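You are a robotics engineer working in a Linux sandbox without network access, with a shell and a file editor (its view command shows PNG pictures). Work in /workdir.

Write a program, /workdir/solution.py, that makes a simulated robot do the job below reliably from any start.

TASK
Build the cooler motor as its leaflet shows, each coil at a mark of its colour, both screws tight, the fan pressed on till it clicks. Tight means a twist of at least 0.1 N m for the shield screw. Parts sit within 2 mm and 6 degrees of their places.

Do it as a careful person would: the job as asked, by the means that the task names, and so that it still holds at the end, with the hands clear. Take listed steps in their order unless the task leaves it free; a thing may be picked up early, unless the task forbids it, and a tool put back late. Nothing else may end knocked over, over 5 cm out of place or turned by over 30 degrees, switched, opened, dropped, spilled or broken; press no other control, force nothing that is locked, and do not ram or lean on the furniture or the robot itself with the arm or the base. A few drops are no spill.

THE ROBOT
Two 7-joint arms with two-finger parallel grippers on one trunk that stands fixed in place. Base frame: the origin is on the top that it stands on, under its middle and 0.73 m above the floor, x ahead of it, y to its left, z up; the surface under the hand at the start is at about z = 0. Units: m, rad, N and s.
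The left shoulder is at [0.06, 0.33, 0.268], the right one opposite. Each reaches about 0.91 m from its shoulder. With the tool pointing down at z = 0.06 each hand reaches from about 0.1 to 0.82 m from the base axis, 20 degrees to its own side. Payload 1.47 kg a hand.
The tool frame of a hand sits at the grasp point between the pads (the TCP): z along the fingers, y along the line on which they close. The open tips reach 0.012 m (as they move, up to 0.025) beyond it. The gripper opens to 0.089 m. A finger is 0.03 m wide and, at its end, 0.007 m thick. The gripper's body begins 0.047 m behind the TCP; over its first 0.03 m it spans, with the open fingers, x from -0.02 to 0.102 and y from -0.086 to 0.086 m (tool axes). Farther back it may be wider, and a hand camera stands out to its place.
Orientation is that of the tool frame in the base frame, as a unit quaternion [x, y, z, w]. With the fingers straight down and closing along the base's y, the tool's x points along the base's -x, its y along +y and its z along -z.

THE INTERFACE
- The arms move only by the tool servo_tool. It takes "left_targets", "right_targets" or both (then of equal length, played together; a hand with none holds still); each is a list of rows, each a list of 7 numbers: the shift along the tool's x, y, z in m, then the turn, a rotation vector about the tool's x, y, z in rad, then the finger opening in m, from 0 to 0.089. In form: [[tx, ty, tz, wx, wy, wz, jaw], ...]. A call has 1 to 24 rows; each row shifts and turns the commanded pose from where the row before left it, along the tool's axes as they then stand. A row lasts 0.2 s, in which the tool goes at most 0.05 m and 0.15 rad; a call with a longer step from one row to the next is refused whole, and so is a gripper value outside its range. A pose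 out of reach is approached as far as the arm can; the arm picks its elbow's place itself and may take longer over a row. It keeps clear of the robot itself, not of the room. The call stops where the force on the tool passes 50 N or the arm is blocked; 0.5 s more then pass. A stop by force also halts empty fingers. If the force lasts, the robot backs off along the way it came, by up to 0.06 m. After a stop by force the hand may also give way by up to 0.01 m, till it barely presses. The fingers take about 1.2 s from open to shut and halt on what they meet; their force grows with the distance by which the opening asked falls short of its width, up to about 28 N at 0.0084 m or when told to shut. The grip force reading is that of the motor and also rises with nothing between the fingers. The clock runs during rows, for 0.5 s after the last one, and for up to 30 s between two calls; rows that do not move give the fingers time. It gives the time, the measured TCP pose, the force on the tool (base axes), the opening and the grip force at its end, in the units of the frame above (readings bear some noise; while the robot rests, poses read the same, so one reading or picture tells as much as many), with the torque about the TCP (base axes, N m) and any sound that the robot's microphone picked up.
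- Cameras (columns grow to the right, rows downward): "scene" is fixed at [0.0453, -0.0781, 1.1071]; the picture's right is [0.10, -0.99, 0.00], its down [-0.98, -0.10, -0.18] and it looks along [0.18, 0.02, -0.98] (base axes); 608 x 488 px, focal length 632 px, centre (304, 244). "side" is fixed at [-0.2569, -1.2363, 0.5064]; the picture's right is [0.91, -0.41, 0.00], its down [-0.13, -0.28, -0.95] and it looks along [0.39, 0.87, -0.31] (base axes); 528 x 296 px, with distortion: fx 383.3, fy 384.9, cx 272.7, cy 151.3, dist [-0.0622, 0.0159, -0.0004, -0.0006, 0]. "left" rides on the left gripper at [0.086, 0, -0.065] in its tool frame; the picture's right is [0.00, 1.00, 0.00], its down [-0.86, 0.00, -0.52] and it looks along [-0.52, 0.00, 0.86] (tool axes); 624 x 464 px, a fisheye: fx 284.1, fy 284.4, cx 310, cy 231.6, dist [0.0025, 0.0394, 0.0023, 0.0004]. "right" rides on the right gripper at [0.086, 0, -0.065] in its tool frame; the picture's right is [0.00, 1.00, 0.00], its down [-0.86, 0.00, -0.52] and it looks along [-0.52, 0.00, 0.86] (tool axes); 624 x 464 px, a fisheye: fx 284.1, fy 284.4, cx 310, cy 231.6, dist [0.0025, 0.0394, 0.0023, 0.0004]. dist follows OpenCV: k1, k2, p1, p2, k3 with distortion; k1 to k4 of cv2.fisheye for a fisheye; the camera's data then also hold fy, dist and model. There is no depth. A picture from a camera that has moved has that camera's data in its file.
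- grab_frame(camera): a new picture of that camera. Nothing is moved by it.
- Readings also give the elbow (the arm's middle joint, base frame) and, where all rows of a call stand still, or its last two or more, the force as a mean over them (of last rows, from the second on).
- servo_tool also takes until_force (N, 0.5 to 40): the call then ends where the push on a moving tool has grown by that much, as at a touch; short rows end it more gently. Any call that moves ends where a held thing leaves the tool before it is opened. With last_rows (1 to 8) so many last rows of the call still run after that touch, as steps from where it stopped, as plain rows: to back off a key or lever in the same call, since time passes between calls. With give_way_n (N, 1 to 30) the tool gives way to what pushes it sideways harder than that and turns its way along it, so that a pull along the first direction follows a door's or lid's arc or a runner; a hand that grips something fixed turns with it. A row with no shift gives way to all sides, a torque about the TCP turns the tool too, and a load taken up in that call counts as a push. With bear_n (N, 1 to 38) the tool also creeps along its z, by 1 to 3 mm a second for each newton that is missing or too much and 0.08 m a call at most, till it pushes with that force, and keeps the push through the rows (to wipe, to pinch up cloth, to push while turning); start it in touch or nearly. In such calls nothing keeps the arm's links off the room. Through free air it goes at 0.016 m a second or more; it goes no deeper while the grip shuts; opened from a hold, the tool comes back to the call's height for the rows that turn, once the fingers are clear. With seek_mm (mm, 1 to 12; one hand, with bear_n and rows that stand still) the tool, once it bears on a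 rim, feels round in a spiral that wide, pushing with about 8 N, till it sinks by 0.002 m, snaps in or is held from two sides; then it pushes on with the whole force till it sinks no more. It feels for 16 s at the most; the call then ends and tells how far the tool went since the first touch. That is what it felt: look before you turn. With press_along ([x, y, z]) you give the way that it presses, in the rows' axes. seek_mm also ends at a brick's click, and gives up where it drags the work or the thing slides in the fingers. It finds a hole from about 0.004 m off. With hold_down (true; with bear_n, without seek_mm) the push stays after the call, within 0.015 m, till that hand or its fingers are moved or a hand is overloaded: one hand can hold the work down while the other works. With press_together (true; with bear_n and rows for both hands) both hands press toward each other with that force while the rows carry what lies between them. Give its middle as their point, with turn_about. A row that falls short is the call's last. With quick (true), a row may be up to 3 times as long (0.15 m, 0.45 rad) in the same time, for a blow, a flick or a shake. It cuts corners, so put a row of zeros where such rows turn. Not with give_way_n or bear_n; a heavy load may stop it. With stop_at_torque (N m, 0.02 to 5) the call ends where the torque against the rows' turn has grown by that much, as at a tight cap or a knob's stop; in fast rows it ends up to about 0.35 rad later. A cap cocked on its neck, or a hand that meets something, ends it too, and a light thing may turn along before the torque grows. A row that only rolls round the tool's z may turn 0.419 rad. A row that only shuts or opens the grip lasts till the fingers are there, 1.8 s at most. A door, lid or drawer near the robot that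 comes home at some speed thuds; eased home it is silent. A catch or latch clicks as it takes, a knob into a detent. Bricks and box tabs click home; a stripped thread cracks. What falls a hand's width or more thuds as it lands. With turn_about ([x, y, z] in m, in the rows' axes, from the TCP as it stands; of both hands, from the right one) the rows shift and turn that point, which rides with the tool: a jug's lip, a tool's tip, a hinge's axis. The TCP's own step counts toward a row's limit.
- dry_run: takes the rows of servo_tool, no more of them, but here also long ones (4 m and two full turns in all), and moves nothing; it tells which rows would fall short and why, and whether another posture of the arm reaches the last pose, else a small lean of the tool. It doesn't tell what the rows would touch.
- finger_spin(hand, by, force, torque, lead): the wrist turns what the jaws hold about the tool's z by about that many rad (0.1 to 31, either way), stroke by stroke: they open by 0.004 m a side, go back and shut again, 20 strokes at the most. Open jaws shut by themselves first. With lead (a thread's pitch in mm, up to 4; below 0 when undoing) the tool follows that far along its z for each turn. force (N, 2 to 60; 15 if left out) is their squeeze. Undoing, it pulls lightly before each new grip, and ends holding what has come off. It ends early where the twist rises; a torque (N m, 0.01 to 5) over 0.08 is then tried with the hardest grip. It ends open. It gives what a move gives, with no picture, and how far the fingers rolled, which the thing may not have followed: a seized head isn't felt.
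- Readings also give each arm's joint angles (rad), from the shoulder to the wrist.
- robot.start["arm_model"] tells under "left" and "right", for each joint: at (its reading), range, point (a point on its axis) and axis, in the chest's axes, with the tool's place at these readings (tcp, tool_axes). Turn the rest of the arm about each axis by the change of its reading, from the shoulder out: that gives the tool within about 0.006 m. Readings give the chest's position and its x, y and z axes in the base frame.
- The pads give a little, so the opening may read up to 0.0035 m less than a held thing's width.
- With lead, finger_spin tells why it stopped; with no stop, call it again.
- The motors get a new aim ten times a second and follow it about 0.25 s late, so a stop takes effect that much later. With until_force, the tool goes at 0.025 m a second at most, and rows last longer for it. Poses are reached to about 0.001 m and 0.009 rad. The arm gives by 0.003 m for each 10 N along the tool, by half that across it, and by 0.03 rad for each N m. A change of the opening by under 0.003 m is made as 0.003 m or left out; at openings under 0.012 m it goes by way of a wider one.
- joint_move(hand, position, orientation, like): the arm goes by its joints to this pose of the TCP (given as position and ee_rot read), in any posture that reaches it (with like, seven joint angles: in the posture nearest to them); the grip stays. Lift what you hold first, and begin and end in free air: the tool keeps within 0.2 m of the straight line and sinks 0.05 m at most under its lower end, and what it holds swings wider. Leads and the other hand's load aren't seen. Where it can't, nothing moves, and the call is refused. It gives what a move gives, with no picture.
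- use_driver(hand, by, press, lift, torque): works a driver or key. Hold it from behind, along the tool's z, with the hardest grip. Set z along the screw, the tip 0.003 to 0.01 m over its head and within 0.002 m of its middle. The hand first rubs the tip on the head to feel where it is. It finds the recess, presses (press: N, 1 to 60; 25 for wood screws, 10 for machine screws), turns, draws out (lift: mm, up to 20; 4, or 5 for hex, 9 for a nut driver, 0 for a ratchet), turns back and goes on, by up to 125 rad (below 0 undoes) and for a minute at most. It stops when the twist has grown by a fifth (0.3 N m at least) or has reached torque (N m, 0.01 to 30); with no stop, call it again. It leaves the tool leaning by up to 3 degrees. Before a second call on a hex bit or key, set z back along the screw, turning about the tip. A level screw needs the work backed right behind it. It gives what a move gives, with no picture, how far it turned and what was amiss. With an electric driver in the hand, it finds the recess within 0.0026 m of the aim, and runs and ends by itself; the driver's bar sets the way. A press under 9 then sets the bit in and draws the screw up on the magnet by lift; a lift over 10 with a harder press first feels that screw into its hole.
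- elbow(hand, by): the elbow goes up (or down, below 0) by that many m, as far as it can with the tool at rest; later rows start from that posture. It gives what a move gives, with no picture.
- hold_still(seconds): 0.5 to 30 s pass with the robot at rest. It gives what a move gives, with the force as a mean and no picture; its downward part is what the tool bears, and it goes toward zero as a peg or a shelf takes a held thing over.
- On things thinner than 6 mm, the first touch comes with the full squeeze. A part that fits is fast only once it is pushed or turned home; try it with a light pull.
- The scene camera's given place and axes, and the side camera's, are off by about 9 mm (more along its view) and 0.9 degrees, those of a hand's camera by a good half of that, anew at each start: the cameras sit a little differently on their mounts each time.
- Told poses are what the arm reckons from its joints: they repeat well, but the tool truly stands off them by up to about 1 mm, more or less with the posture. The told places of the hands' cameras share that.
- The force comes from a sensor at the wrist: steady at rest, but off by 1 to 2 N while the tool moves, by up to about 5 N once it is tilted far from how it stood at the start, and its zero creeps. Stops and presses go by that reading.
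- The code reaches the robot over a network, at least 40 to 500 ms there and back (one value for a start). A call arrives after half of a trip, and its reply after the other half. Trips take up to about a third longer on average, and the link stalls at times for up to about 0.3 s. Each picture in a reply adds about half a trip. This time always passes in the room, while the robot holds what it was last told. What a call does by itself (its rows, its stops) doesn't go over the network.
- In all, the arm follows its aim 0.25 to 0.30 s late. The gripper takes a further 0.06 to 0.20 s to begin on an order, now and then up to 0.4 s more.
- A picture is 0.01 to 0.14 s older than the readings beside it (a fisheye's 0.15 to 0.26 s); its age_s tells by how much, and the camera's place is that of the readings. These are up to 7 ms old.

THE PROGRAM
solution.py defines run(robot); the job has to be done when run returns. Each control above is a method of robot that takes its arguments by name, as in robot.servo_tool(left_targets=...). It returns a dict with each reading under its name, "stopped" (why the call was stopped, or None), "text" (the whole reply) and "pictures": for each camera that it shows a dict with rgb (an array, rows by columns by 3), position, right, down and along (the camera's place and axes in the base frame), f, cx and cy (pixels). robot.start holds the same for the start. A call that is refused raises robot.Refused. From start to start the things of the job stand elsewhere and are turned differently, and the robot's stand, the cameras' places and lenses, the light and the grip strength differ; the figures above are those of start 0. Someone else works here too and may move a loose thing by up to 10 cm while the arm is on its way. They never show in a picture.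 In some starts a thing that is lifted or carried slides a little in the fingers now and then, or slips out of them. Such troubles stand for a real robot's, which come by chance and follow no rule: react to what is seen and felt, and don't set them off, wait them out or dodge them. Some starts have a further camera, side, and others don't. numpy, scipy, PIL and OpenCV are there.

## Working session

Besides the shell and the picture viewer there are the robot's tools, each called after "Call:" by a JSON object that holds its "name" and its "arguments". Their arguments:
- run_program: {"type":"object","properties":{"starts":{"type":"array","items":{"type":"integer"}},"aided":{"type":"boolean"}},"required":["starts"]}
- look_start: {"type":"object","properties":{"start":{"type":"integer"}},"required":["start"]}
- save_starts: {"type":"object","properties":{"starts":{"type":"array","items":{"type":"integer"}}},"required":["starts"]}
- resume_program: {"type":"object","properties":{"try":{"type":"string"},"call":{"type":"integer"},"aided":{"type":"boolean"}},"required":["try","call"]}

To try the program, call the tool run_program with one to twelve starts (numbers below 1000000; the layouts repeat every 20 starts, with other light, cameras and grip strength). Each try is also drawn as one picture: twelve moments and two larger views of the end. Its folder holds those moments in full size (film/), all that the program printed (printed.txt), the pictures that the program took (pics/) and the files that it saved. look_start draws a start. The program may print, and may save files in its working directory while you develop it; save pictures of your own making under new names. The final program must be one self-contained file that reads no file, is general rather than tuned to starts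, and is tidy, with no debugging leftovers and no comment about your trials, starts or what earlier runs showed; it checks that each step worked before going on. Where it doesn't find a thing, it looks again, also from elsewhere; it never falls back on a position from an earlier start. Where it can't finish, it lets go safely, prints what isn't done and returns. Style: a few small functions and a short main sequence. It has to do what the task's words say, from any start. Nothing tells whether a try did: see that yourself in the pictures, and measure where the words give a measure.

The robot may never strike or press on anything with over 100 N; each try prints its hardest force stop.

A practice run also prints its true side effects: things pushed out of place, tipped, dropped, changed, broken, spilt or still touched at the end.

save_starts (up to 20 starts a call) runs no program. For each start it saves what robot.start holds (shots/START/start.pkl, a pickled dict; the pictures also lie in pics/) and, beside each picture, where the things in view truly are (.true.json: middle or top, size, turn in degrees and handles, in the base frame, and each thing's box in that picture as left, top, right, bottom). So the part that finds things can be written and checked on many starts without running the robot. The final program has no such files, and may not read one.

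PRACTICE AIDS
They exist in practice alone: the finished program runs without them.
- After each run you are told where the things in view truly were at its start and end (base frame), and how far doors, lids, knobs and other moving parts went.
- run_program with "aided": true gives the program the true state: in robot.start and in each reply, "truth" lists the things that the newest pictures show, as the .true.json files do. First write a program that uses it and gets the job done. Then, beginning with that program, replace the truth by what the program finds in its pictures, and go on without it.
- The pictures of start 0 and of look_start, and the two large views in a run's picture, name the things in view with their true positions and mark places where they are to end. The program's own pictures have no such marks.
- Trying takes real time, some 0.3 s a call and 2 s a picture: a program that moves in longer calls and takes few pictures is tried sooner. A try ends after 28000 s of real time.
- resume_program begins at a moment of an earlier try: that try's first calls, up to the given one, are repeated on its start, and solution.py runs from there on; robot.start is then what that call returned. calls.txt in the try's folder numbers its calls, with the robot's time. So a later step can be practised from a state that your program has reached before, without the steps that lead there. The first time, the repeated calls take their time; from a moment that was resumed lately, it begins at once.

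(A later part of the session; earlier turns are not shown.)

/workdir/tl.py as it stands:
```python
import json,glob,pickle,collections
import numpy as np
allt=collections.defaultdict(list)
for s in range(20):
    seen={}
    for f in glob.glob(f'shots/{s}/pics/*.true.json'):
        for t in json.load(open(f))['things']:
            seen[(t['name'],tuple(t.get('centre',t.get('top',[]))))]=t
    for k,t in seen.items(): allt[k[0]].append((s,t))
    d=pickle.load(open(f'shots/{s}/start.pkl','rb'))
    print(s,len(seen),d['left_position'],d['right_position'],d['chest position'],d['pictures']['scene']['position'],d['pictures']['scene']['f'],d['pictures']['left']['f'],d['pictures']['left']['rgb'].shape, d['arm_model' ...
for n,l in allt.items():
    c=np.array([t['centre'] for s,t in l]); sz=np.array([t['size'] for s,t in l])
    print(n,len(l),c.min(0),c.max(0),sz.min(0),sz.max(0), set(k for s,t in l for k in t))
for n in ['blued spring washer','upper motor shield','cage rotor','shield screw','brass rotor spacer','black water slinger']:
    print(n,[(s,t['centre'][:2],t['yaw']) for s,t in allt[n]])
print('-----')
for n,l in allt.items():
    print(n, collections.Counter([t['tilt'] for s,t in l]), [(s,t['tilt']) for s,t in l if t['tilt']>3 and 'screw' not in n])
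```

```bash
cd /workdir; cat > xlib.py <<'E'
import numpy as np, cv2, pickle, time
from scipy.spatial.transform import Rotation as Rot
np.set_printoptions(precision=4, suppress=True, linewidth=160)
DOWN = Rot.from_quat([0,1,0,0])
def down(yaw=0., pitch=0., roll=0.):
    """yaw about base z; pitch about tool y (deg), roll about tool x"""
    return Rot.from_euler('z', yaw, degrees=True)*DOWN*Rot.from_euler('y', pitch, degrees=True)*Rot.from_euler('x', roll, degrees=True)
class Arm:
    def __init__(s, robot, side):
        s.r=robot; s.side=side; s.take(robot.start); s.jaw=min(0.089,s.gap)
    def take(s, rep):
        s.rep=rep; h=s.side
        s.p=np.array(rep[h+'_position']); s.R=Rot.from_quat(rep[h+'_ee_rot']); s.gap=rep[h+'_finger_gap']
        s.F=np.array(rep[h+'_ft_force']); s.M=np.array(rep[h+'_moment']); s.q=np.array(rep[h+'_joint angles']); s.gf=rep[h+'_finger_force']
        return rep
    def rows(s, rows, **kw):
        return s.take(s.r.servo_tool(**{s.side+'_targets':[[float(x) for x in r] for r in rows]}, **kw))
    def plan(s, p, R, jaw, step=0.045, astep=0.14):
        d=np.array(p)-s.p; w=(s.R.inv()*R).as_rotvec()
        n=max(1,int(np.ceil(max(np.linalg.norm(d)/step, np.linalg.norm(w)/astep))))
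        rows=[]; Rc=s.R
        for i in range(n):
            rows.append([*Rc.inv().apply(d/n), *(w/n), jaw]); Rc=Rc*Rot.from_rotvec(w/n)
        return rows
    def go(s, p=None, R=None, jaw=None, step=0.045, astep=0.14, **kw):
        if jaw is not None: s.jaw=jaw
        p=s.p if p is None else p; R=s.R if R is None else R
        rows=s.plan(p,R,s.jaw,step,astep)
        for i in range(0,len(rows),24):
            rep=s.rows(rows[i:i+24], **kw)
            if rep['stopped']: break
        s.err=s.p-np.array(p); s.aerr=(R.inv()*s.R).as_rotvec()
        return rep
    def grip(s, jaw, n=1):
        s.jaw=jaw; return s.rows([[0,0,0,0,0,0,jaw]]*n)
    def say(s, tag=''):
        print(tag, s.side,'t',s.rep['t'],'p',s.p,'F',s.F,'M',s.M,'gap',s.gap,'gf',s.gf,'q',s.q,'stop',s.rep['stopped'])
    def snap(s, name, cam=None):
        cam=cam or s.side
        rep=s.r.grab_frame(camera=cam); pic=rep['pictures'][cam]
        pic=dict(pic); pic['tcp']=s.p; pic['rot']=s.R.as_quat(); pic['gap']=s.gap; pic['truth']=rep.get('truth')
        pickle.dump(pic, open(name+'.pkl','wb'))
        return pic
E
cat > e1.py <<'E'
def run(robot):
    L=Arm(robot,'left'); R=Arm(robot,'right')
    print(robot.start.get('truth'))
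    t=time.time()
    rep=L.go([0.40,-0.04,0.30]); print(time.time()-t, rep['text'], list(rep), list(rep['pictures']), L.err)
    k=0
    for y in (0.04,-0.1,-0.23):
        for x,z in ((0.53,0.30),(0.50,0.20),(0.47,0.12)):
            t=time.time()
            L.go([x,y,z], down(0,-45)); L.say(); print(L.err, L.aerr, time.time()-t)
            t=time.time(); L.snap(f'leaf{k}'); k+=1; print(time.time()-t)
        L.go([0.45,y,0.25])
    rep=robot.grab_frame(camera='scene'); print(rep['text'], list(rep))
E
cat xlib.py e1.py > solution.py
```

```text
(no output)
```

Call:
{"name": "run_program", "arguments": {"starts": [0], "aided": true}}

```text
start 0: the program ran to its end; ended at 28 s after 23 calls; force stops 0; side effects: none; picture: runs/002_start0/film.png
truly, at the start (base frame, m): blued spring washer middle [0.24, -0.272, 0.015], turned -90.0 degrees; sealed motor bearing middle [0.24, -0.327, 0.018], turned -90.0 degrees; red pole coil middle [0.259, 0.05, 0.02], turned -99.0 degrees; yellow pole coil middle [0.316, 0.023, 0.02], turned -43.0 degrees; red pole coil middle [0.092, 0.008, 0.02], turned -97.0 degrees; yellow pole coil middle [0.289, 0.103, 0.02], turned -35.0 degrees; red pole coil middle [0.155, 0.179, 0.02], turned -37.0 degrees; yellow pole coil middle [0.307, 0.202, 0.02], turned -12.0 degrees; red pole coil middle [0.163, 0.232, 0.02], turned 83.0 degrees; yellow pole coil middle [0.224, 0.175, 0.02], turned -178.0 degrees; cage rotor middle [0.527, -0.387, 0.042], turned -80.0 degrees; brass rotor spacer middle [0.171, -0.457, 0.005], turned -79.0 degrees; sealed motor bearing middle [0.24, -0.383, 0.018], turned -90.0 degrees; upper motor shield middle [0.435, 0.075, 0.013], turned -10.0 degrees; black water slinger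 middle [0.483, -0.156, 0.003], turned -38.0 degrees; shield screw middle [0.334, -0.278, 0.004], turned 94.0 degrees
truly, at the end (base frame, m): blued spring washer middle [0.24, -0.272, 0.015], turned -90.0 degrees; sealed motor bearing middle [0.24, -0.327, 0.018], turned -90.0 degrees; red pole coil middle [0.259, 0.05, 0.02], turned -99.0 degrees; yellow pole coil middle [0.316, 0.023, 0.02], turned -43.0 degrees; red pole coil middle [0.092, 0.008, 0.02], turned -97.0 degrees; yellow pole coil middle [0.289, 0.103, 0.02], turned -35.0 degrees; red pole coil middle [0.155, 0.179, 0.02], turned -37.0 degrees; yellow pole coil middle [0.307, 0.202, 0.02], turned -12.0 degrees; red pole coil middle [0.163, 0.232, 0.02], turned 83.0 degrees; yellow pole coil middle [0.224, 0.175, 0.02], turned -178.0 degrees; cage rotor middle [0.527, -0.387, 0.042], turned -80.0 degrees; brass rotor spacer middle [0.171, -0.457, 0.005], turned -79.0 degrees; sealed motor bearing middle [0.24, -0.383, 0.018], turned -90.0 degrees; upper motor shield middle [0.435, 0.075, 0.013], turned -10.0 degrees; black water slinger middle [0.483, -0.156, 0.003], turned -38.0 degrees; shield screw middle [0.334, -0.278, 0.004], turned 94.0 degrees
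ht_moment', 'right_finger_gap', 'right_finger_force', 'right_joint angles', 'right_elbow', "left joints allow a turn about the tool's z of", 'chest position', 'chest axes', 'truth', 'pictures'] [] [-0.0006 -0.0003  0.0004]
 left t 3.4 p [0.5304 0.0397 0.2995] F [ 0.4 -0.2  0.5] M [0.02 0.11 0.03] gap 0.0888 gf 0.1 q [ 0.483 -0.112  0.161  2.208 -0.881  0.553 -1.841] stop None
[ 0.0004 -0.0003 -0.0005] [0.0045 0.0014 0.0003] 0.7491223812103271
0.6718966960906982
 left t 5.4 p [0.5    0.0408 0.1999] F [ 0.3 -0.2  1.1] M [0.01 0.15 0.04] gap 0.0888 gf 0.0 q [ 0.459 -0.023  0.204  2.349 -1.279  0.473 -1.384] stop None
[ 0.      0.0008 -0.0001] [-0.0041 -0.005  -0.0048] 0.6271781921386719
0.6685459613800049
 left t 7.1 p [0.4694 0.0401 0.1202] F [ 0.2 -0.3  0.7] M [0.03 0.1  0.04] gap 0.0888 gf 0.1 q [ 0.485  0.106  0.229  2.403 -1.606  0.499 -1.004] stop None
[-0.0006  0.0001  0.0002] [-0.0003  0.0014  0.0045] 0.5289068222045898
0.7357602119445801
 left t 11.6 p [ 0.5315 -0.0992  0.301 ] F [0.4 0.1 0.6] M [-0.02  0.11  0.01] gap 0.0888 gf 0.0 q [ 0.602  0.227  0.319  1.787 -0.963  0.833 -1.679] stop None
[0.0015 0.0008 0.001 ] [ 0.0018 -0.0005 -0.0008] 1.0581388473510742
0.7636396884918213
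 left t 14.3 p [ 0.4999 -0.101   0.2002] F [0.2 0.  0.7] M [-0.01  0.1   0.01] gap 0.0888 gf 0.0 q [ 0.653  0.295  0.293  1.95  -1.18   0.744 -1.375] stop None
[-0.0001 -0.001   0.0002] [ 0.0018 -0.0023 -0.0008] 1.1678438186645508
0.722947359085083
 left t 16.1 p [ 0.4691 -0.0998  0.1201] F [0.6 0.  0.8] M [-0.01  0.16  0.01] gap 0.0888 gf 0.0 q [ 0.71   0.393  0.271  2.025 -1.36   0.724 -1.121] stop None
[-0.0009  0.0002  0.0001] [-0.0018  0.0058  0.0008] 0.7645325660705566
0.7133948802947998
 left t 20.5 p [ 0.5305 -0.2294  0.3006] F [0.4 0.2 0.5] M [-0.03  0.11 -0.01] gap 0.0888 gf 0.1 q [ 0.846  0.634  0.307  1.204 -0.993  1.098 -1.7  ] stop None
[0.0005 0.0006 0.0006] [ 0.0029 -0.0005 -0.0034] 1.0791802406311035
0.6985836029052734
 left t 22.4 p [ 0.5005 -0.2298  0.2008] F [ 0.4 -0.1  1. ] M [0.02 0.15 0.03] gap 0.0888 gf 0.1 q [ 0.881  0.653  0.267  1.417 -1.1    0.976 -1.466] stop None
[0.0005 0.0002 0.0008] [-0.0045 -0.0031 -0.0003] 0.8742513656616211
0.7311463356018066
 left t 25.0 p [ 0.4697 -0.2309  0.1189] F [ 0.5 -0.1  0.8] M [0.   0.15 0.02] gap 0.0888 gf 0.3 q [ 0.929  0.717  0.234  1.524 -1.199  0.897 -1.272] stop None
[-0.0003 -0.0009 -0.0011] [0.0052 0.004  0.0022] 1.188227653503418
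0.8595936298370361
taken ['stopped', 'text', 'taken', 'truth', 'pictures']
```

```bash
cd /workdir; ls runs/002_start0 runs/002_start0/*/; cat runs/002_start0/calls.txt | cut -c1-200 | head; sed -n 2,30p runs/002_start0/printed.txt | cut -c1-600; cat > mont.py <<'E'
import sys
from PIL import Image, ImageDraw
def mont(files,out,cols=3,scale=1.0,rot=False,crop=None):
    ims=[]
    for f in files:
        im=Image.open(f).convert('RGB') if isinstance(f,str) else Image.fromarray(f)
        if crop: im=im.crop(crop)
        if rot: im=im.rotate(180)
        if scale!=1: im=im.resize((int(im.width*scale),int(im.height*scale)),Image.LANCZOS)
        if isinstance(f,str): ImageDraw.Draw(im).text((2,2),f.split('/')[-1],fill=(255,255,0))
        ims.append(im)
    w=max(i.width for i in ims); h=max(i.height for i in ims)
    rows=(len(ims)+cols-1)//cols
    W=Image.new('RGB',(w*min(cols,len(ims)),h*rows))
    for k,im in enumerate(ims): W.paste(im,((k%cols)*w,(k//cols)*h))
    W.save(out)
if __name__=='__main__':
    import argparse
    a=argparse.ArgumentParser(); a.add_argument('out'); a.add_argument('files',nargs='+'); a.add_argument('-c',type=int,default=3); a.add_argument('-s',type=float,default=1); a.add_argument('-r',action='store_true'); a.add_argument('--crop')
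    a=a.parse_args(); mont(a.files,a.out,a.c,a.s,a.r,tuple(map(int,a.crop.split(','))) if a.crop else None)
E
python3 mont.py v/a.jpg runs/002_start0/pics/*left.png -r
```

```text
runs/002_start0:
calls.txt
film
film.png
leaf0.pkl
leaf1.pkl
leaf2.pkl
leaf3.pkl
leaf4.pkl
leaf5.pkl
leaf6.pkl
leaf7.pkl
leaf8.pkl
pics
printed.txt
solution.py

runs/002_start0/film/:
00_0s.png
01_5s.png
02_5s.png
03_12s.png
04_12s.png
05_18s.png
06_18s.png
07_25s.png
08_25s.png
09_27s.png
10_27s.png
11_28s.png

runs/002_start0/pics/:
000_left.json
000_left.png
000_right.json
000_right.png
000_scene.json
000_scene.png
000_side.json
000_side.png
003_left.json
003_left.png
006_left.json
006_left.png
008_left.json
008_left.png
012_left.json
012_left.png
014_left.json
014_left.png
016_left.json
016_left.png
020_left.json
020_left.png
022_left.json
022_left.png
025_left.json
025_left.png
027_scene.json
027_scene.png
1 1.4 s servo_tool
2 3.4 s servo_tool
3 3.7 s grab_frame
4 5.4 s servo_tool
5 5.7 s grab_frame
6 7.1 s servo_tool
7 7.4 s grab_frame
8 9.0 s servo_tool
9 11.6 s servo_tool
10 11.8 s grab_frame
0.5465867519378662 t: 1.4
left_position: [0.3994, -0.0403, 0.3004]
left_ee_rot: [0.0, 1.0, 0.0, 0.001]
left_ft_force: [-0.6, 0.1, 0.2]
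left_moment: [-0.01, -0.08, 0.01]
left_finger_gap: 0.0888
left_finger_force: 0.1
left_joint angles: [0.63, 0.079, 0.209, 1.742, -0.017, 1.321, -2.3]
left_elbow: [0.1141, 0.2781, 0.556]
right_position: [0.4071, -0.4951, 0.2957]
right_ee_rot: [0.0, 1.0, 0.0, 0.0]
right_ft_force: [0.0, 0.1, 0.0]
right_moment: [-0.01, 0.01, 0.0]
right_finger_gap: 0.0888
right_finger_force: 0.0
right_joint angles: [-1.192, -0.41, 0.628, 2.164, 0.244, 1.323, 2.477]
right_elbow: [0.06, -0.2459, 0.554]
left joints allow a turn about the tool's z of: [0.698, -5.236]
chest position: [0.0, 0.0002, 0.2681]
chest axes: [[1.0, 0.0, 0.0], [0.0, 1.0, 0.0], [0.0, 0.0, 1.0]] ['stopped', 'text', 't', 'left_position', 'left_ee_rot', 'left_ft_force', 'left_moment', 'left_finger_gap', 'left_finger_force', 'left_joint angles', 'left_elbow', 'right_position', 'right_ee_rot', 'right_ft_force', 'right_moment', 'right_finger_gap', 'right_finger_force', 'right_joint angles', 'right_elbow', "left joints allow a turn about the tool's z of", 'chest position', 'chest axes', 'truth', 'pictures'] [] [-0.0006 -0.0003  0.0004]
 left t 3.4 p [0.5304 0.0397 0.2995] F [ 0.4 -0.2  0.5] M [0.02 0.11 0.03] gap 0.0888 gf 0.1 q [ 0.483 -0.112  0.161  2.208 -0.881  0.553 -1.841] stop None
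[ 0.0004 -0.0003 -0.0005] [0.0045 0.0014 0.0003] 0.7491223812103271
0.6718966960906982
 left t 5.4 p [0.5    0.0408 0.1999] F [ 0.3 -0.2  1.1] M [0.01 0.15 0.04] gap 0.0888 gf 0.0 q [ 0.459 -0.023  0.204  2.349 -1.279  0.473 -1.384] stop None
[ 0.      0.0008 -0.0001] [-0.0041 -0.005  -0.0048] 0.6271781921386719
0.6685459613800049
 left t 7.1 p [0.4694 0.0401 0.1202] F [ 0.2 -0.3  0.7] M [0.03 0.1  0.04] gap 0.0888 gf 0.1 q [ 0.485  0.106  0.229  2.403 -1.606  0.499 -1.004] stop None
[-0.0006  0.0001  0.0002] [-0.0003  0.0014  0.0045] 0.5289068222045898
0.7357602119445801
```

View /workdir/v/a.jpg

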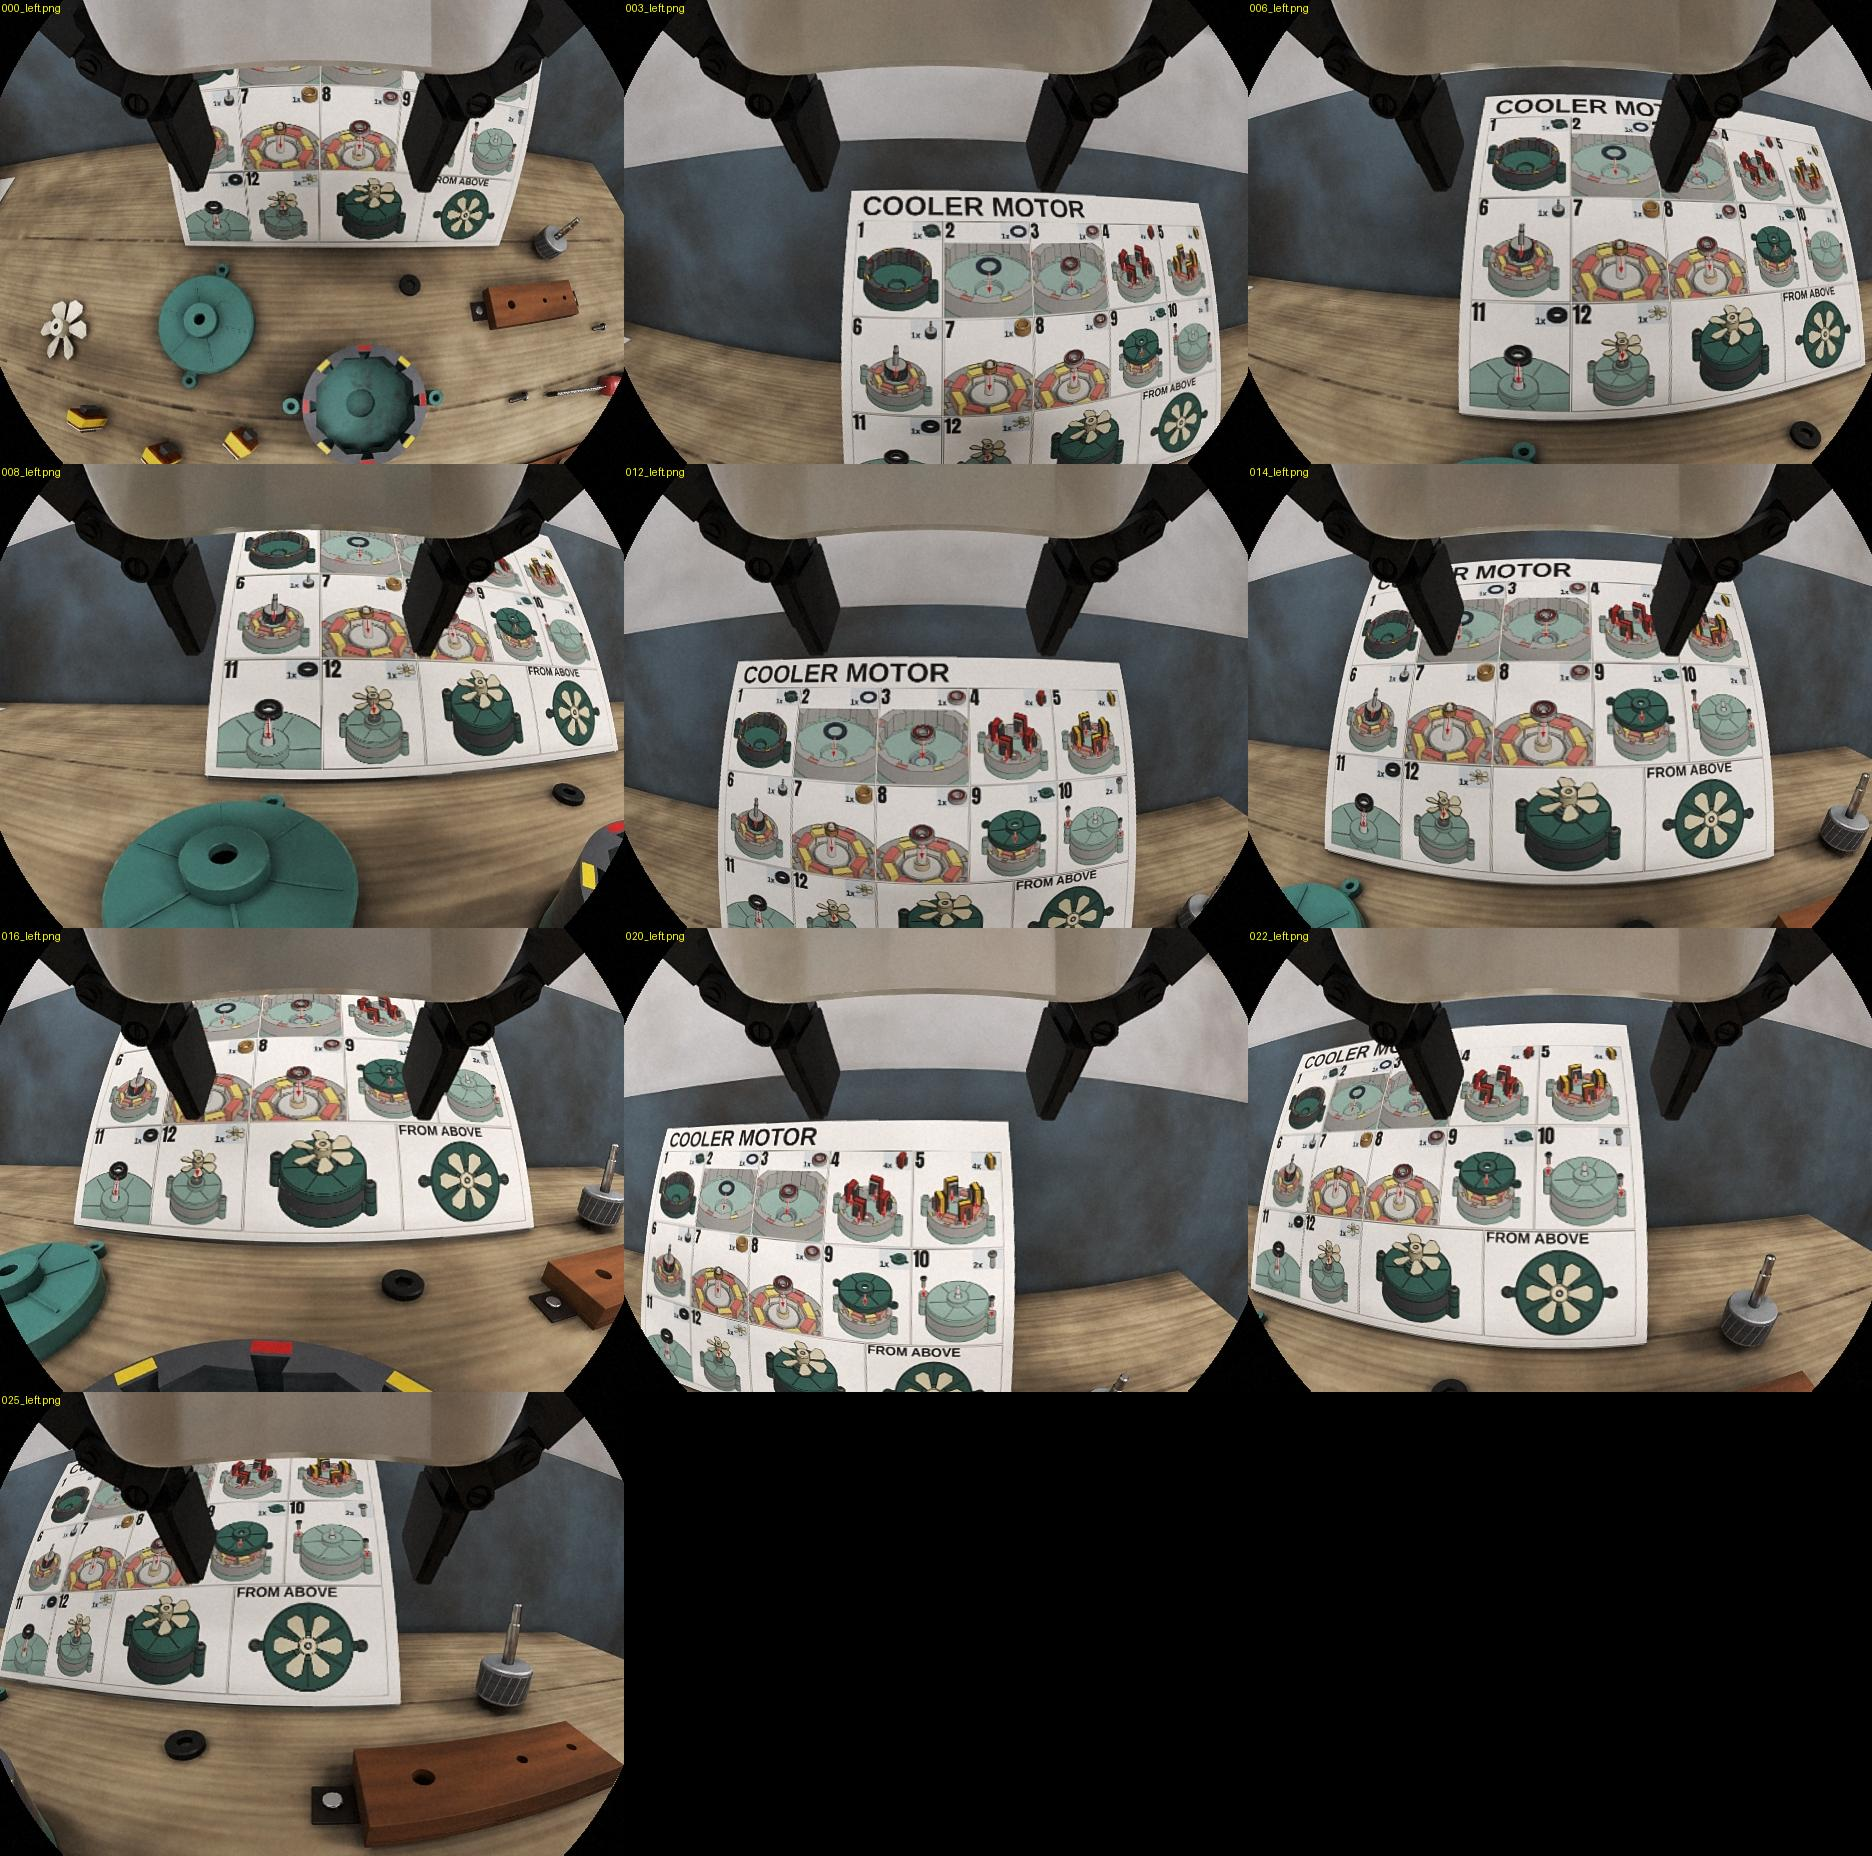

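```bash
cd /workdir
cat >> xlib.py <<'E'
CAM=np.array([0.086,0,-0.065])
def view(A, target, yaw, pitch, elev, dist, name, lift=None):
    """camera at dist from target, seen under elevation elev, from azimuth yaw"""
    R=down(yaw,pitch); e=np.radians(elev); y=np.radians(yaw)
    c=np.array(target)+dist*np.array([-np.cos(e)*np.cos(y),-np.cos(e)*np.sin(y),np.sin(e)])
    p=c-R.apply(CAM)
    if lift:
        A.go([*A.p[:2],max(lift,A.p[2])]); A.go([*p[:2],max(lift,p[2])],R)
    A.go(p,R)
    if A.rep['stopped'] or np.linalg.norm(A.err)>0.004: A.say(name); print(A.err)
    return A.snap(name)
E
cat > e2.py <<'E'
def run(robot):
    L=Arm(robot,'left'); R=Arm(robot,'right')
    H=[0.355,-0.09,0.04]
    view(L,H,0,0,90,0.11,'h0',0.15)
    view(L,H,0,0,55,0.11,'h1')
    view(L,H,90,0,90,0.11,'h2',0.12)
    view(L,H,90,0,55,0.11,'h3')
    view(L,H,0,-25,25,0.13,'h4',0.14)
    C=[0.316,0.023,0.03]
    view(L,C,0,0,90,0.10,'c0',0.13)
    view(L,C,0,-15,75,0.07,'c1')
    view(L,C,-30,-25,35,0.07,'c2',0.11)
    view(L,C,47,-25,35,0.07,'c3',0.11)
    view(L,C,137,-25,35,0.07,'c4',0.11)
    S=[0.435,0.075,0.015]
    view(L,S,90,0,90,0.12,'s0',0.13)
    view(L,S,90,-25,20,0.12,'s1',0.11)
    F=[0.40,0.30,0.01]
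    view(L,F,90,0,90,0.10,'f0',0.13)
    view(L,F,90,-25,20,0.10,'f1',0.10)
    view(L,F,0,-10,50,0.09,'f2',0.10)
    L.go([0.35,0.25,0.25],down())
    view(R,[0.24,-0.30,0.015],0,0,90,0.10,'r0',0.15)
    view(R,[0.24,-0.30,0.015],-90,-10,50,0.09,'r1',0.11)
    view(R,[0.24,-0.30,0.015],-170,-25,22,0.08,'r2',0.11)
    view(R,[0.334,-0.278,0.004],0,0,90,0.11,'w0',0.11)
    view(R,[0.334,-0.278,0.004],0,-25,50,0.07,'w1',0.11)
    view(R,[0.33,-0.42,0.01],0,0,90,0.13,'d0',0.11)
    view(R,[0.43,-0.32,0.03],0,0,90,0.11,'b0',0.11)
    view(R,[0.527,-0.387,0.042],-60,-35,5,0.11,'o0',0.15)
    view(R,[0.527,-0.387,0.042],-60,0,60,0.13,'o1',0.15)
    view(R,[0.171,-0.457,0.005],-90,-15,60,0.06,'p0',0.15)
    view(R,[0.483,-0.156,0.003],-90,-15,60,0.06,'l0',0.15)
    R.go([0.4,-0.3,0.25],down())
E
cat xlib.py e2.py > solution.py
```

```text
(no output)
```

Call:
{"name": "run_program", "arguments": {"starts": [0], "aided": true}}

```text
start 0: the program ran to its end; ended at 131 s after 100 calls; force stops 0; side effects: none; picture: runs/003_start0/film.png
truly, at the start (base frame, m): blued spring washer middle [0.24, -0.272, 0.015], turned -90.0 degrees; sealed motor bearing middle [0.24, -0.327, 0.018], turned -90.0 degrees; red pole coil middle [0.259, 0.05, 0.02], turned -99.0 degrees; yellow pole coil middle [0.316, 0.023, 0.02], turned -43.0 degrees; red pole coil middle [0.092, 0.008, 0.02], turned -97.0 degrees; yellow pole coil middle [0.289, 0.103, 0.02], turned -35.0 degrees; red pole coil middle [0.155, 0.179, 0.02], turned -37.0 degrees; yellow pole coil middle [0.307, 0.202, 0.02], turned -12.0 degrees; red pole coil middle [0.163, 0.232, 0.02], turned 83.0 degrees; yellow pole coil middle [0.224, 0.175, 0.02], turned -178.0 degrees; cage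 rotor middle [0.527, -0.387, 0.042], turned -80.0 degrees; brass rotor spacer middle [0.171, -0.457, 0.005], turned -79.0 degrees; sealed motor bearing middle [0.24, -0.383, 0.018], turned -90.0 degrees; upper motor shield middle [0.435, 0.075, 0.013], turned -10.0 degrees; black water slinger middle [0.483, -0.156, 0.003], turned -38.0 degrees; shield screw middle [0.334, -0.278, 0.004], turned 94.0 degrees
truly, at the end (base frame, m): blued spring washer middle [0.24, -0.272, 0.015], turned -90.0 degrees; sealed motor bearing middle [0.24, -0.327, 0.018], turned -90.0 degrees; red pole coil middle [0.259, 0.05, 0.02], turned -99.0 degrees; yellow pole coil middle [0.258, -0.055, 0.02], turned -39.0 degrees; red pole coil middle [0.092, 0.008, 0.02], turned -97.0 degrees; yellow pole coil middle [0.289, 0.103, 0.02], turned -35.0 degrees; red pole coil middle [0.155, 0.179, 0.02], turned -37.0 degrees; yellow pole coil middle [0.307, 0.202, 0.02], turned -12.0 degrees; red pole coil middle [0.163, 0.232, 0.02], turned 83.0 degrees; yellow pole coil middle [0.224, 0.175, 0.02], turned -178.0 degrees; cage rotor middle [0.527, -0.387, 0.042], turned -80.0 degrees; brass rotor spacer middle [0.171, -0.457, 0.005], turned -79.0 degrees; sealed motor bearing middle [0.24, -0.383, 0.018], turned -90.0 degrees; upper motor shield middle [0.435, 0.075, 0.013], turned -10.0 degrees; black water slinger middle [0.483, -0.156, 0.003], turned -38.0 degrees; shield screw middle [0.334, -0.278, 0.004], turned 94.0 degrees
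c2 left t 30.6 p [ 0.3577 -0.0038  0.0535] F [-2.9 -0.1 12. ] M [-0.38  0.4  -0.08] gap 0.0897 gf 1.1 q [ 0.798  0.175 -0.091  2.517 -1.353  0.047 -1.613] stop None
[ 0.0001 -0.0028  0.0059]
r1 right t 83.9 p [ 0.2947 -0.3137  0.1099] F [ 0.3 -0.2 -0.2] M [ 0.05  0.04 -0.01] gap 0.0888 gf 0.0 q [-0.848 -1.274  1.079  2.929  1.     1.318  3.063] stop None
[0.0547 0.0244 0.075 ]
r2 right t 87.5 p [ 0.2948 -0.3137  0.1099] F [ 0.4 -0.1 -0.2] M [ 0.02  0.05 -0.01] gap 0.0888 gf 0.1 q [-0.848 -1.276  1.079  2.929  1.     1.318  3.063] stop None
[ 0.0856 -0.0083  0.0875]
o0 right t 115.3 p [ 0.5234 -0.3677  0.1473] F [1.3 0.1 0.1] M [ 0.    0.16 -0.07] gap 0.0888 gf 0.1 q [-1.676 -1.854  1.278  2.339  1.545  1.518  3.063] stop None
[-0.0027  0.0177  0.0996]
o1 right t 119.1 p [ 0.525  -0.3775  0.1434] F [ 1.1  0.1 -0.3] M [-0.04  0.14 -0.06] gap 0.0888 gf 0.0 q [-1.864 -2.019  1.145  2.283  1.651  1.812  3.065] stop None
[-0.0125  0.0277  0.0538]
p0 right t 123.9 p [ 0.2895 -0.4773  0.1493] F [ 0.9  0.3 -0.4] M [-0.05  0.13 -0.06] gap 0.0888 gf 0.0 q [-1.723 -1.97   1.119  2.857  1.276  1.784  3.039] stop None
[0.1185 0.0496 0.1329]
l0 right t 127.5 p [ 0.2977 -0.4681  0.1501] F [ 0.6 -0.2  0.1] M [ 0.03  0.09 -0.02] gap 0.0888 gf 0.1 q [-1.735 -2.018  1.107  2.833  1.286  1.847  3.06 ] stop None
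[-0.1853 -0.2422  0.1357]
```

```bash
cd /workdir; cat > pm.py <<'E'
import sys,pickle,argparse
import numpy as np, cv2
from mont import mont
a=argparse.ArgumentParser(); a.add_argument('dir'); a.add_argument('names',nargs='+'); a.add_argument('-c',type=int,default=3); a.add_argument('-s',type=float,default=1); a.add_argument('--crop'); a.add_argument('-o',default='v/a.jpg')
a=a.parse_args()
mont([pickle.load(open(f'{a.dir}/{n}.pkl','rb'))['rgb'] for n in a.names],a.o,a.c,a.s,True,tuple(map(int,a.crop.split(','))) if a.crop else None)
E
python3 pm.py runs/003_start0 h0 h1 h2 h3 h4 c0 s0 s1 f0 f1 f2 r0 w0 w1 d0 b0 -c 4 --crop 90,0,530,340
```

```text
(no output)
```

View /workdir/v/a.jpg

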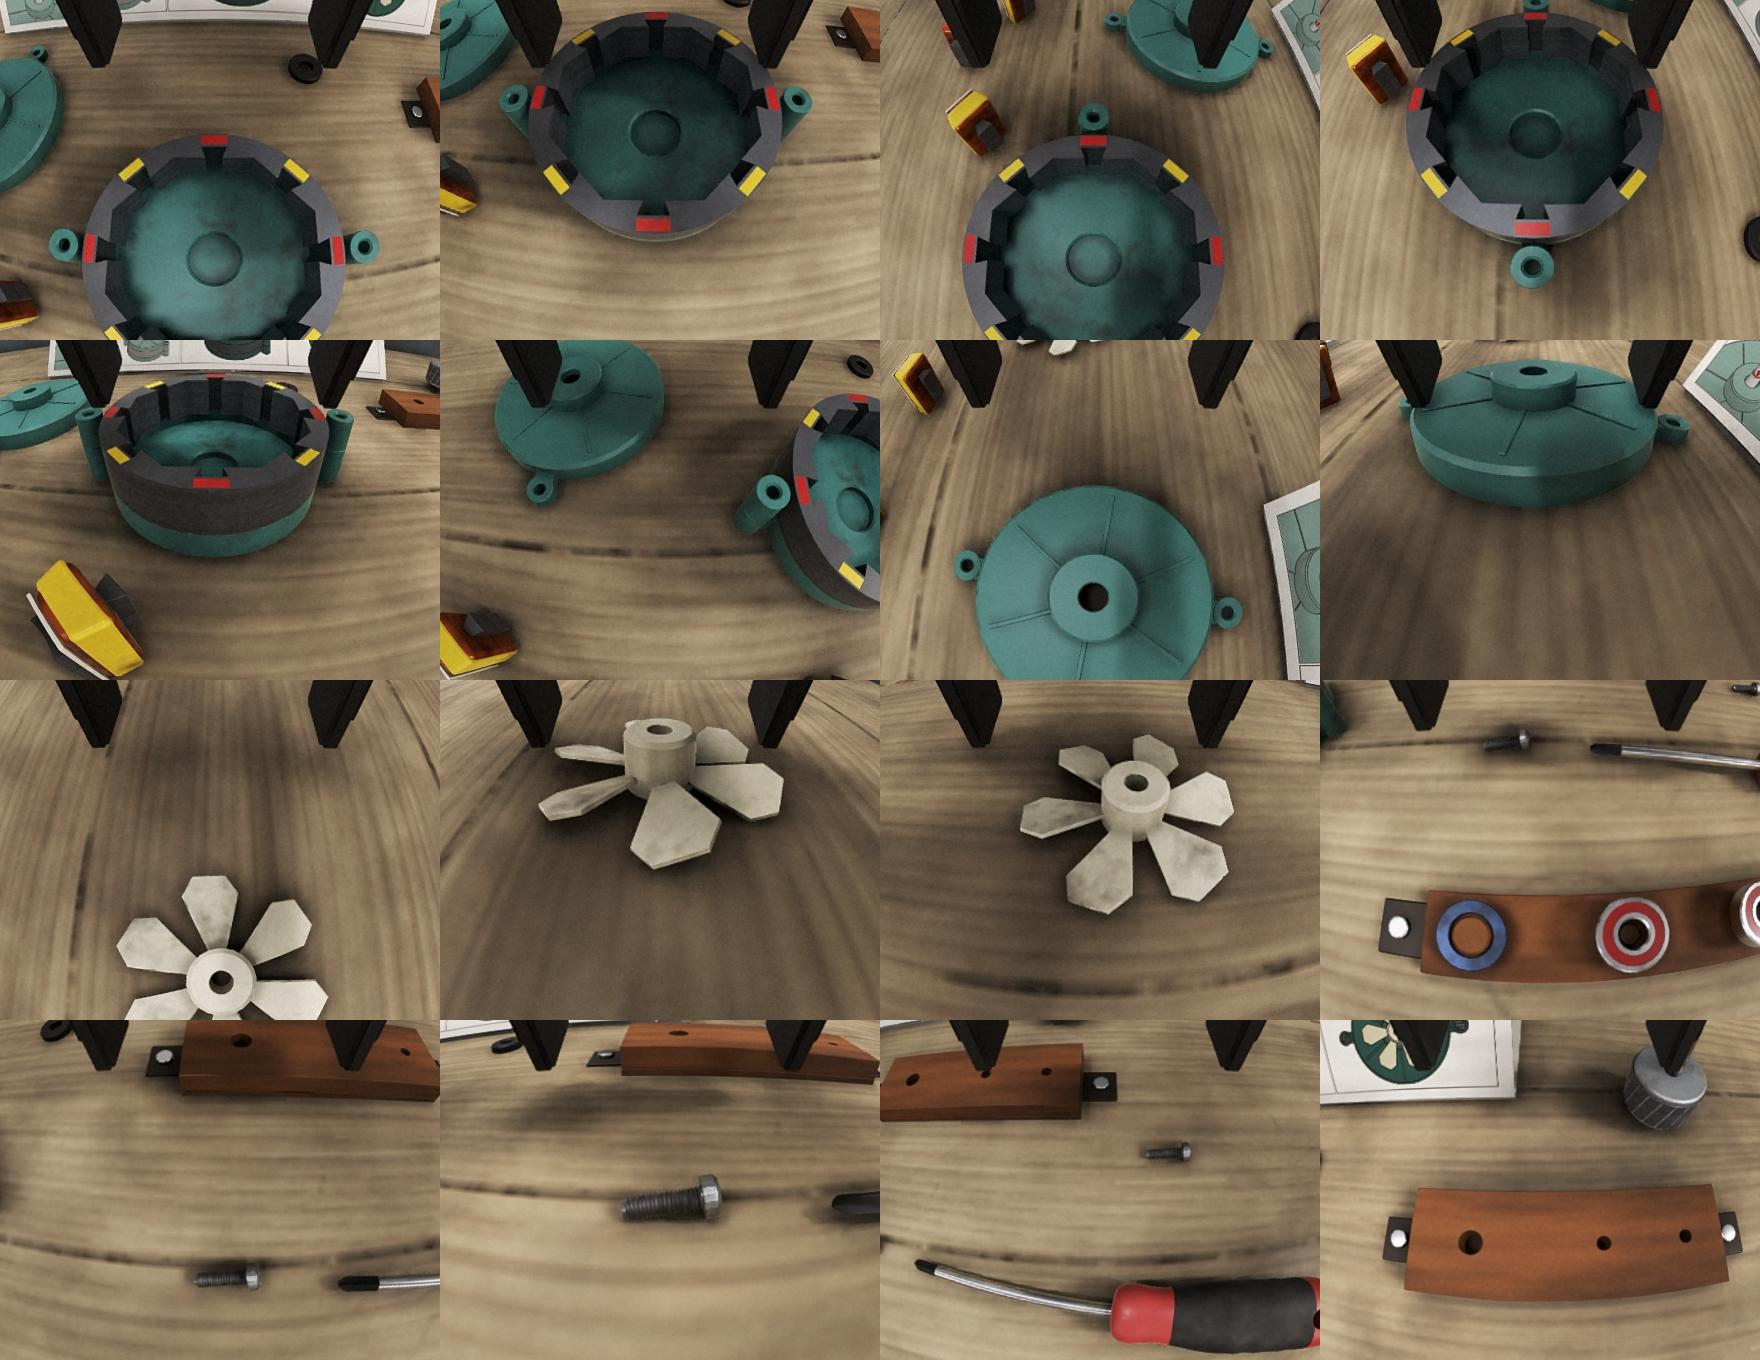

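```bash
cd /workdir; cat > cam.py <<'E'
import numpy as np, cv2, pickle
from scipy.spatial.transform import Rotation as Rot
from scipy.optimize import least_squares
np.set_printoptions(precision=4, suppress=True, linewidth=160)
class View:
    def __init__(s,pic,d=np.zeros(6)):
        if isinstance(pic,str): pic=pickle.load(open(pic,'rb'))
        s.pic=pic; s.rgb=pic['rgb']; s.R0=np.array([pic['right'],pic['down'],pic['along']]).T
        u,_,vt=np.linalg.svd(s.R0); s.R0=u@vt; s.p0=np.array(pic['position']); s.set(d)
    def set(s,d):
        s.p=s.p0+s.R0@d[:3]; s.R=s.R0@Rot.from_rotvec(d[3:6]).as_matrix(); s.k=1+(d[6] if len(d)>6 else 0); return s
    def proj(s,X):
        c=(np.asarray(X)-s.p)@s.R; pic=s.pic
        if pic.get('model')=='fisheye':
            r=np.hypot(c[...,0],c[...,1])+1e-12; t=np.arctan2(r,c[...,2]); k=pic['dist']; t2=t*t
            g=s.k*t*(1+t2*(k[0]+t2*(k[1]+t2*(k[2]+t2*k[3]))))/r
        else: g=1/c[...,2]
        return np.stack([pic['cx']+pic['f']*g*c[...,0],pic['cy']+pic.get('fy',pic['f'])*g*c[...,1]],-1)
    def ray(s,uv):
        uv=np.asarray(uv,float); pic=s.pic
        x=(uv[...,0]-pic['cx'])/pic['f']/s.k; y=(uv[...,1]-pic['cy'])/pic.get('fy',pic['f'])/s.k
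        if pic.get('model')=='fisheye':
            r=np.hypot(x,y)+1e-12; k=pic['dist']; T=np.linspace(0,1.6,2000); t2=T*T
            t=np.interp(r,T*(1+t2*(k[0]+t2*(k[1]+t2*(k[2]+t2*k[3])))),T)
            d=np.stack([np.sin(t)*x/r,np.sin(t)*y/r,np.cos(t)],-1)
        else:
            d=np.stack([x,y,np.ones_like(x)],-1); d/=np.linalg.norm(d,axis=-1,keepdims=True)
        return d@s.R.T
    def at(s,uv,z):
        d=s.ray(uv); return s.p+d*((z-s.p[2])/d[...,2])[...,None]
    def plane(s,c,ex,ey,half,res,interp=cv2.INTER_CUBIC):
        """picture of the plane through c; columns along ex, rows along -ey"""
        hx,hy=(half,half) if np.isscalar(half) else half
        a=np.arange(-hx,hx+res/2,res); b=np.arange(-hy,hy+res/2,res)
        X=np.array(c)+a[None,:,None]*np.array(ex)-b[:,None,None]*np.array(ey)
        uv=s.proj(X).astype(np.float32)
        return cv2.remap(s.rgb,uv[...,0],uv[...,1],interp)
    def ortho(s,c,half,res): return s.plane(c,[1,0,0],[0,1,0],half,res)
def grid(im,res,step=0.005,gain=1.):
    im=np.clip(255*(im/255.)**(1/gain),0,255).astype(np.uint8); h,w=im.shape[:2]; cx,cy=(w-1)/2,(h-1)/2; o=im.copy()
    for i in range(-60,61):
        x=int(round(cx+i*step/res)); y=int(round(cy-i*step/res))
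        col=(0,255,255) if i else (255,0,255)
        if 0<=x<w: cv2.line(o,(x,0),(x,h),col,1); cv2.putText(im,f'{i*step*1000:.0f}',(x+1,10),0,0.35,(255,255,255)); cv2.putText(o,f'{i*step*1000:.0f}',(x+1,10),0,0.35,(255,255,255))
        if 0<=y<h: cv2.line(o,(0,y),(w,y),col,1); cv2.putText(im,f'{i*step*1000:.0f}',(0,y-1),0,0.35,(255,255,255)); cv2.putText(o,f'{i*step*1000:.0f}',(0,y-1),0,0.35,(255,255,255))
    return cv2.addWeighted(im,0.72,o,0.28,0)
def tri(views,uvs):
    A=np.zeros((3,3)); b=np.zeros(3)
    for v,uv in zip(views,uvs):
        d=v.ray(uv); P=np.eye(3)-np.outer(d,d); A+=P; b+=P@v.p
    X=np.linalg.solve(A,b); return X,[np.round(v.proj(X)-uv,1) for v,uv in zip(views,uvs)]
def marks(v):
    im=v.rgb.astype(np.float32); r,g,b=im[...,0],im[...,1],im[...,2]
    out=[]
    for name,m in (('r',(r>2.0*g)&(r>70)&(b>0.6*g)),('y',(r>2.0*b)&(g>1.8*b)&(g>0.7*r)&(r>100))):
        n,lab,st,ce=cv2.connectedComponentsWithStats(m.astype(np.uint8))
        for i in range(1,n):
            x,y,w,h,a=st[i]
            if 15<a<1500 and x>2 and y>2 and x+w<622 and y+h<462: out.append((name,ce[i],a))
    return out
def ba(views,H,fitf=False,verbose=True):
    def pts(x): 
        a=x[3]+np.arange(8)*np.pi/4; return np.stack([x[0]+x[4]*np.cos(a),x[1]+x[4]*np.sin(a),np.full(8,x[2])],1)
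    x=np.r_[H,0,0.053,np.zeros(7 if fitf else 6)]; det=[marks(v) for v in views]
    for tol in (0.016,0.004,0.0015):
        obs=[]
        for i,v in enumerate(views):
            v.set(x[5:]); P=pts(x)
            for nme,uv,a in det[i]:
                d=v.ray(uv); e=np.linalg.norm(np.cross(P-v.p,d),axis=1); k=e.argmin()
                if e[k]<tol: obs.append((i,k,uv))
        def res(x):
            P=pts(x); pr=[v.set(x[5:]).proj(P) for v in views]
            return np.concatenate([pr[i][k]-uv for i,k,uv in obs]+[x[5:8]/0.05,x[8:11]/0.1])
        s=least_squares(res,x,loss='soft_l1',f_scale=0.4,x_scale=0.001); x=s.x
    r=res(x)[:-6].reshape(-1,2)
    if verbose:
        print('x',x,'n',len(obs),'rms',np.sqrt((r**2).mean()),'sd',np.sqrt(np.diag(np.linalg.inv(s.jac.T@s.jac)))*0.3*1000)
        for i in range(len(views)):
            m=[j for j,o in enumerate(obs) if o[0]==i]
            if m: print(i,len(m),r[m].mean(0),r[m].std(0))
    return x
E
cat > t1.py <<'E'
from cam import *
import glob
D='runs/003_start0/'
V={n:View(D+n+'.pkl') for n in 'h0 h1 h2 h3 h4 c0 c1 c3 c4 s0 s1 f0 f1 f2'.split()}
for n,v in V.items():
    Rt=Rot.from_quat(v.pic['rot']); print(n,Rt.inv().apply(v.p0-v.pic['tcp']),(Rt.inv()*Rot.from_matrix(v.R0)).as_rotvec(), v.pic['age_s'])
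x=ba([V[n] for n in 'h0 h1 h2 h3 h4 c0'.split()],[0.36,-0.09,0.04])
x=ba([V[n] for n in 'h0 h1 h2 h3 h4 c0'.split()],[0.36,-0.09,0.04],True)
print([t['name'] for t in V['f0'].pic['truth']['things']] if isinstance(V['f0'].pic['truth'],dict) else [t['name'] for t in V['f0'].pic['truth']])
E
python3 t1.py
```

```text
h0 [ 0.0864  0.001  -0.0641] [-0.4252 -0.4261  1.5291] 0.192
h1 [ 0.086   0.0006 -0.0646] [-0.4237 -0.4252  1.5314] 0.182
h2 [ 0.0856 -0.0005 -0.0633] [-0.4269 -0.4255  1.5292] 0.172
h3 [ 0.0854  0.0005 -0.0641] [-0.4245 -0.4252  1.5299] 0.185
h4 [ 0.0873  0.0014 -0.0637] [-0.4243 -0.4281  1.5298] 0.193
c0 [ 0.0869  0.0008 -0.0634] [-0.4249 -0.4285  1.53  ] 0.194
c1 [ 0.0859  0.0005 -0.0641] [-0.4273 -0.4269  1.5274] 0.184
c3 [ 0.0857  0.0005 -0.0638] [-0.4243 -0.4277  1.5288] 0.175
c4 [ 0.0857 -0.0002 -0.064 ] [-0.4223 -0.4234  1.531 ] 0.196
s0 [ 0.0857  0.0001 -0.0643] [-0.4228 -0.4259  1.5298] 0.193
s1 [ 0.0849  0.0001 -0.0633] [-0.425  -0.4255  1.5299] 0.188
f0 [ 0.0856 -0.0004 -0.064 ] [-0.4242 -0.4264  1.5296] 0.193
f1 [ 0.0853  0.0009 -0.0632] [-0.4236 -0.4259  1.5305] 0.198
f2 [ 0.0866  0.001  -0.0638] [-0.4268 -0.43    1.5273] 0.201
x [ 0.3552 -0.0893  0.0406  0.0002  0.0527 -0.0023  0.0052 -0.0107  0.005  -0.0014 -0.0061] n 40 rms 0.3395238616569468 sd [0.0493 0.0473 0.2421 0.8849 0.0412 0.1584 0.2068 0.2441 1.1813 1.1199 0.6492]
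0 5 [0.1708 0.0369] [0.2047 0.1741]
1 8 [ 0.1619 -0.2679] [0.126  0.1724]
2 5 [ 0.2922 -0.1326] [0.1216 0.2524]
3 8 [-0.2149  0.0797] [0.4255 0.1018]
4 8 [-0.3796 -0.0044] [0.3728 0.2354]
5 6 [0.0141 0.4281] [0.3016 0.2403]
x [ 0.3552 -0.0893  0.0407 -0.0001  0.0527 -0.002   0.0052 -0.0119  0.0043 -0.0034 -0.0063  0.0082] n 40 rms 0.3287252549460473 sd [0.0482 0.0469 0.2391 0.9089 0.0445 0.1824 0.205  0.5518 1.1878 1.3256 0.6383 3.279 ]
0 5 [0.1546 0.0321] [0.1692 0.1637]
1 8 [ 0.1445 -0.2645] [0.1121 0.1582]
2 5 [ 0.2892 -0.1528] [0.1253 0.2397]
3 8 [-0.2274  0.0765] [0.3935 0.1054]
4 8 [-0.3527  0.0116] [0.4389 0.2219]
5 6 [0.0001 0.411 ] [0.2136 0.2264]
['blued spring washer', 'sealed motor bearing', 'red pole coil', 'yellow pole coil', 'red pole coil', 'yellow pole coil', 'red pole coil', 'yellow pole coil', 'red pole coil', 'yellow pole coil', 'cage rotor', 'brass rotor spacer', 'sealed motor bearing', 'upper motor shield', 'black water slinger', 'shield screw']
```

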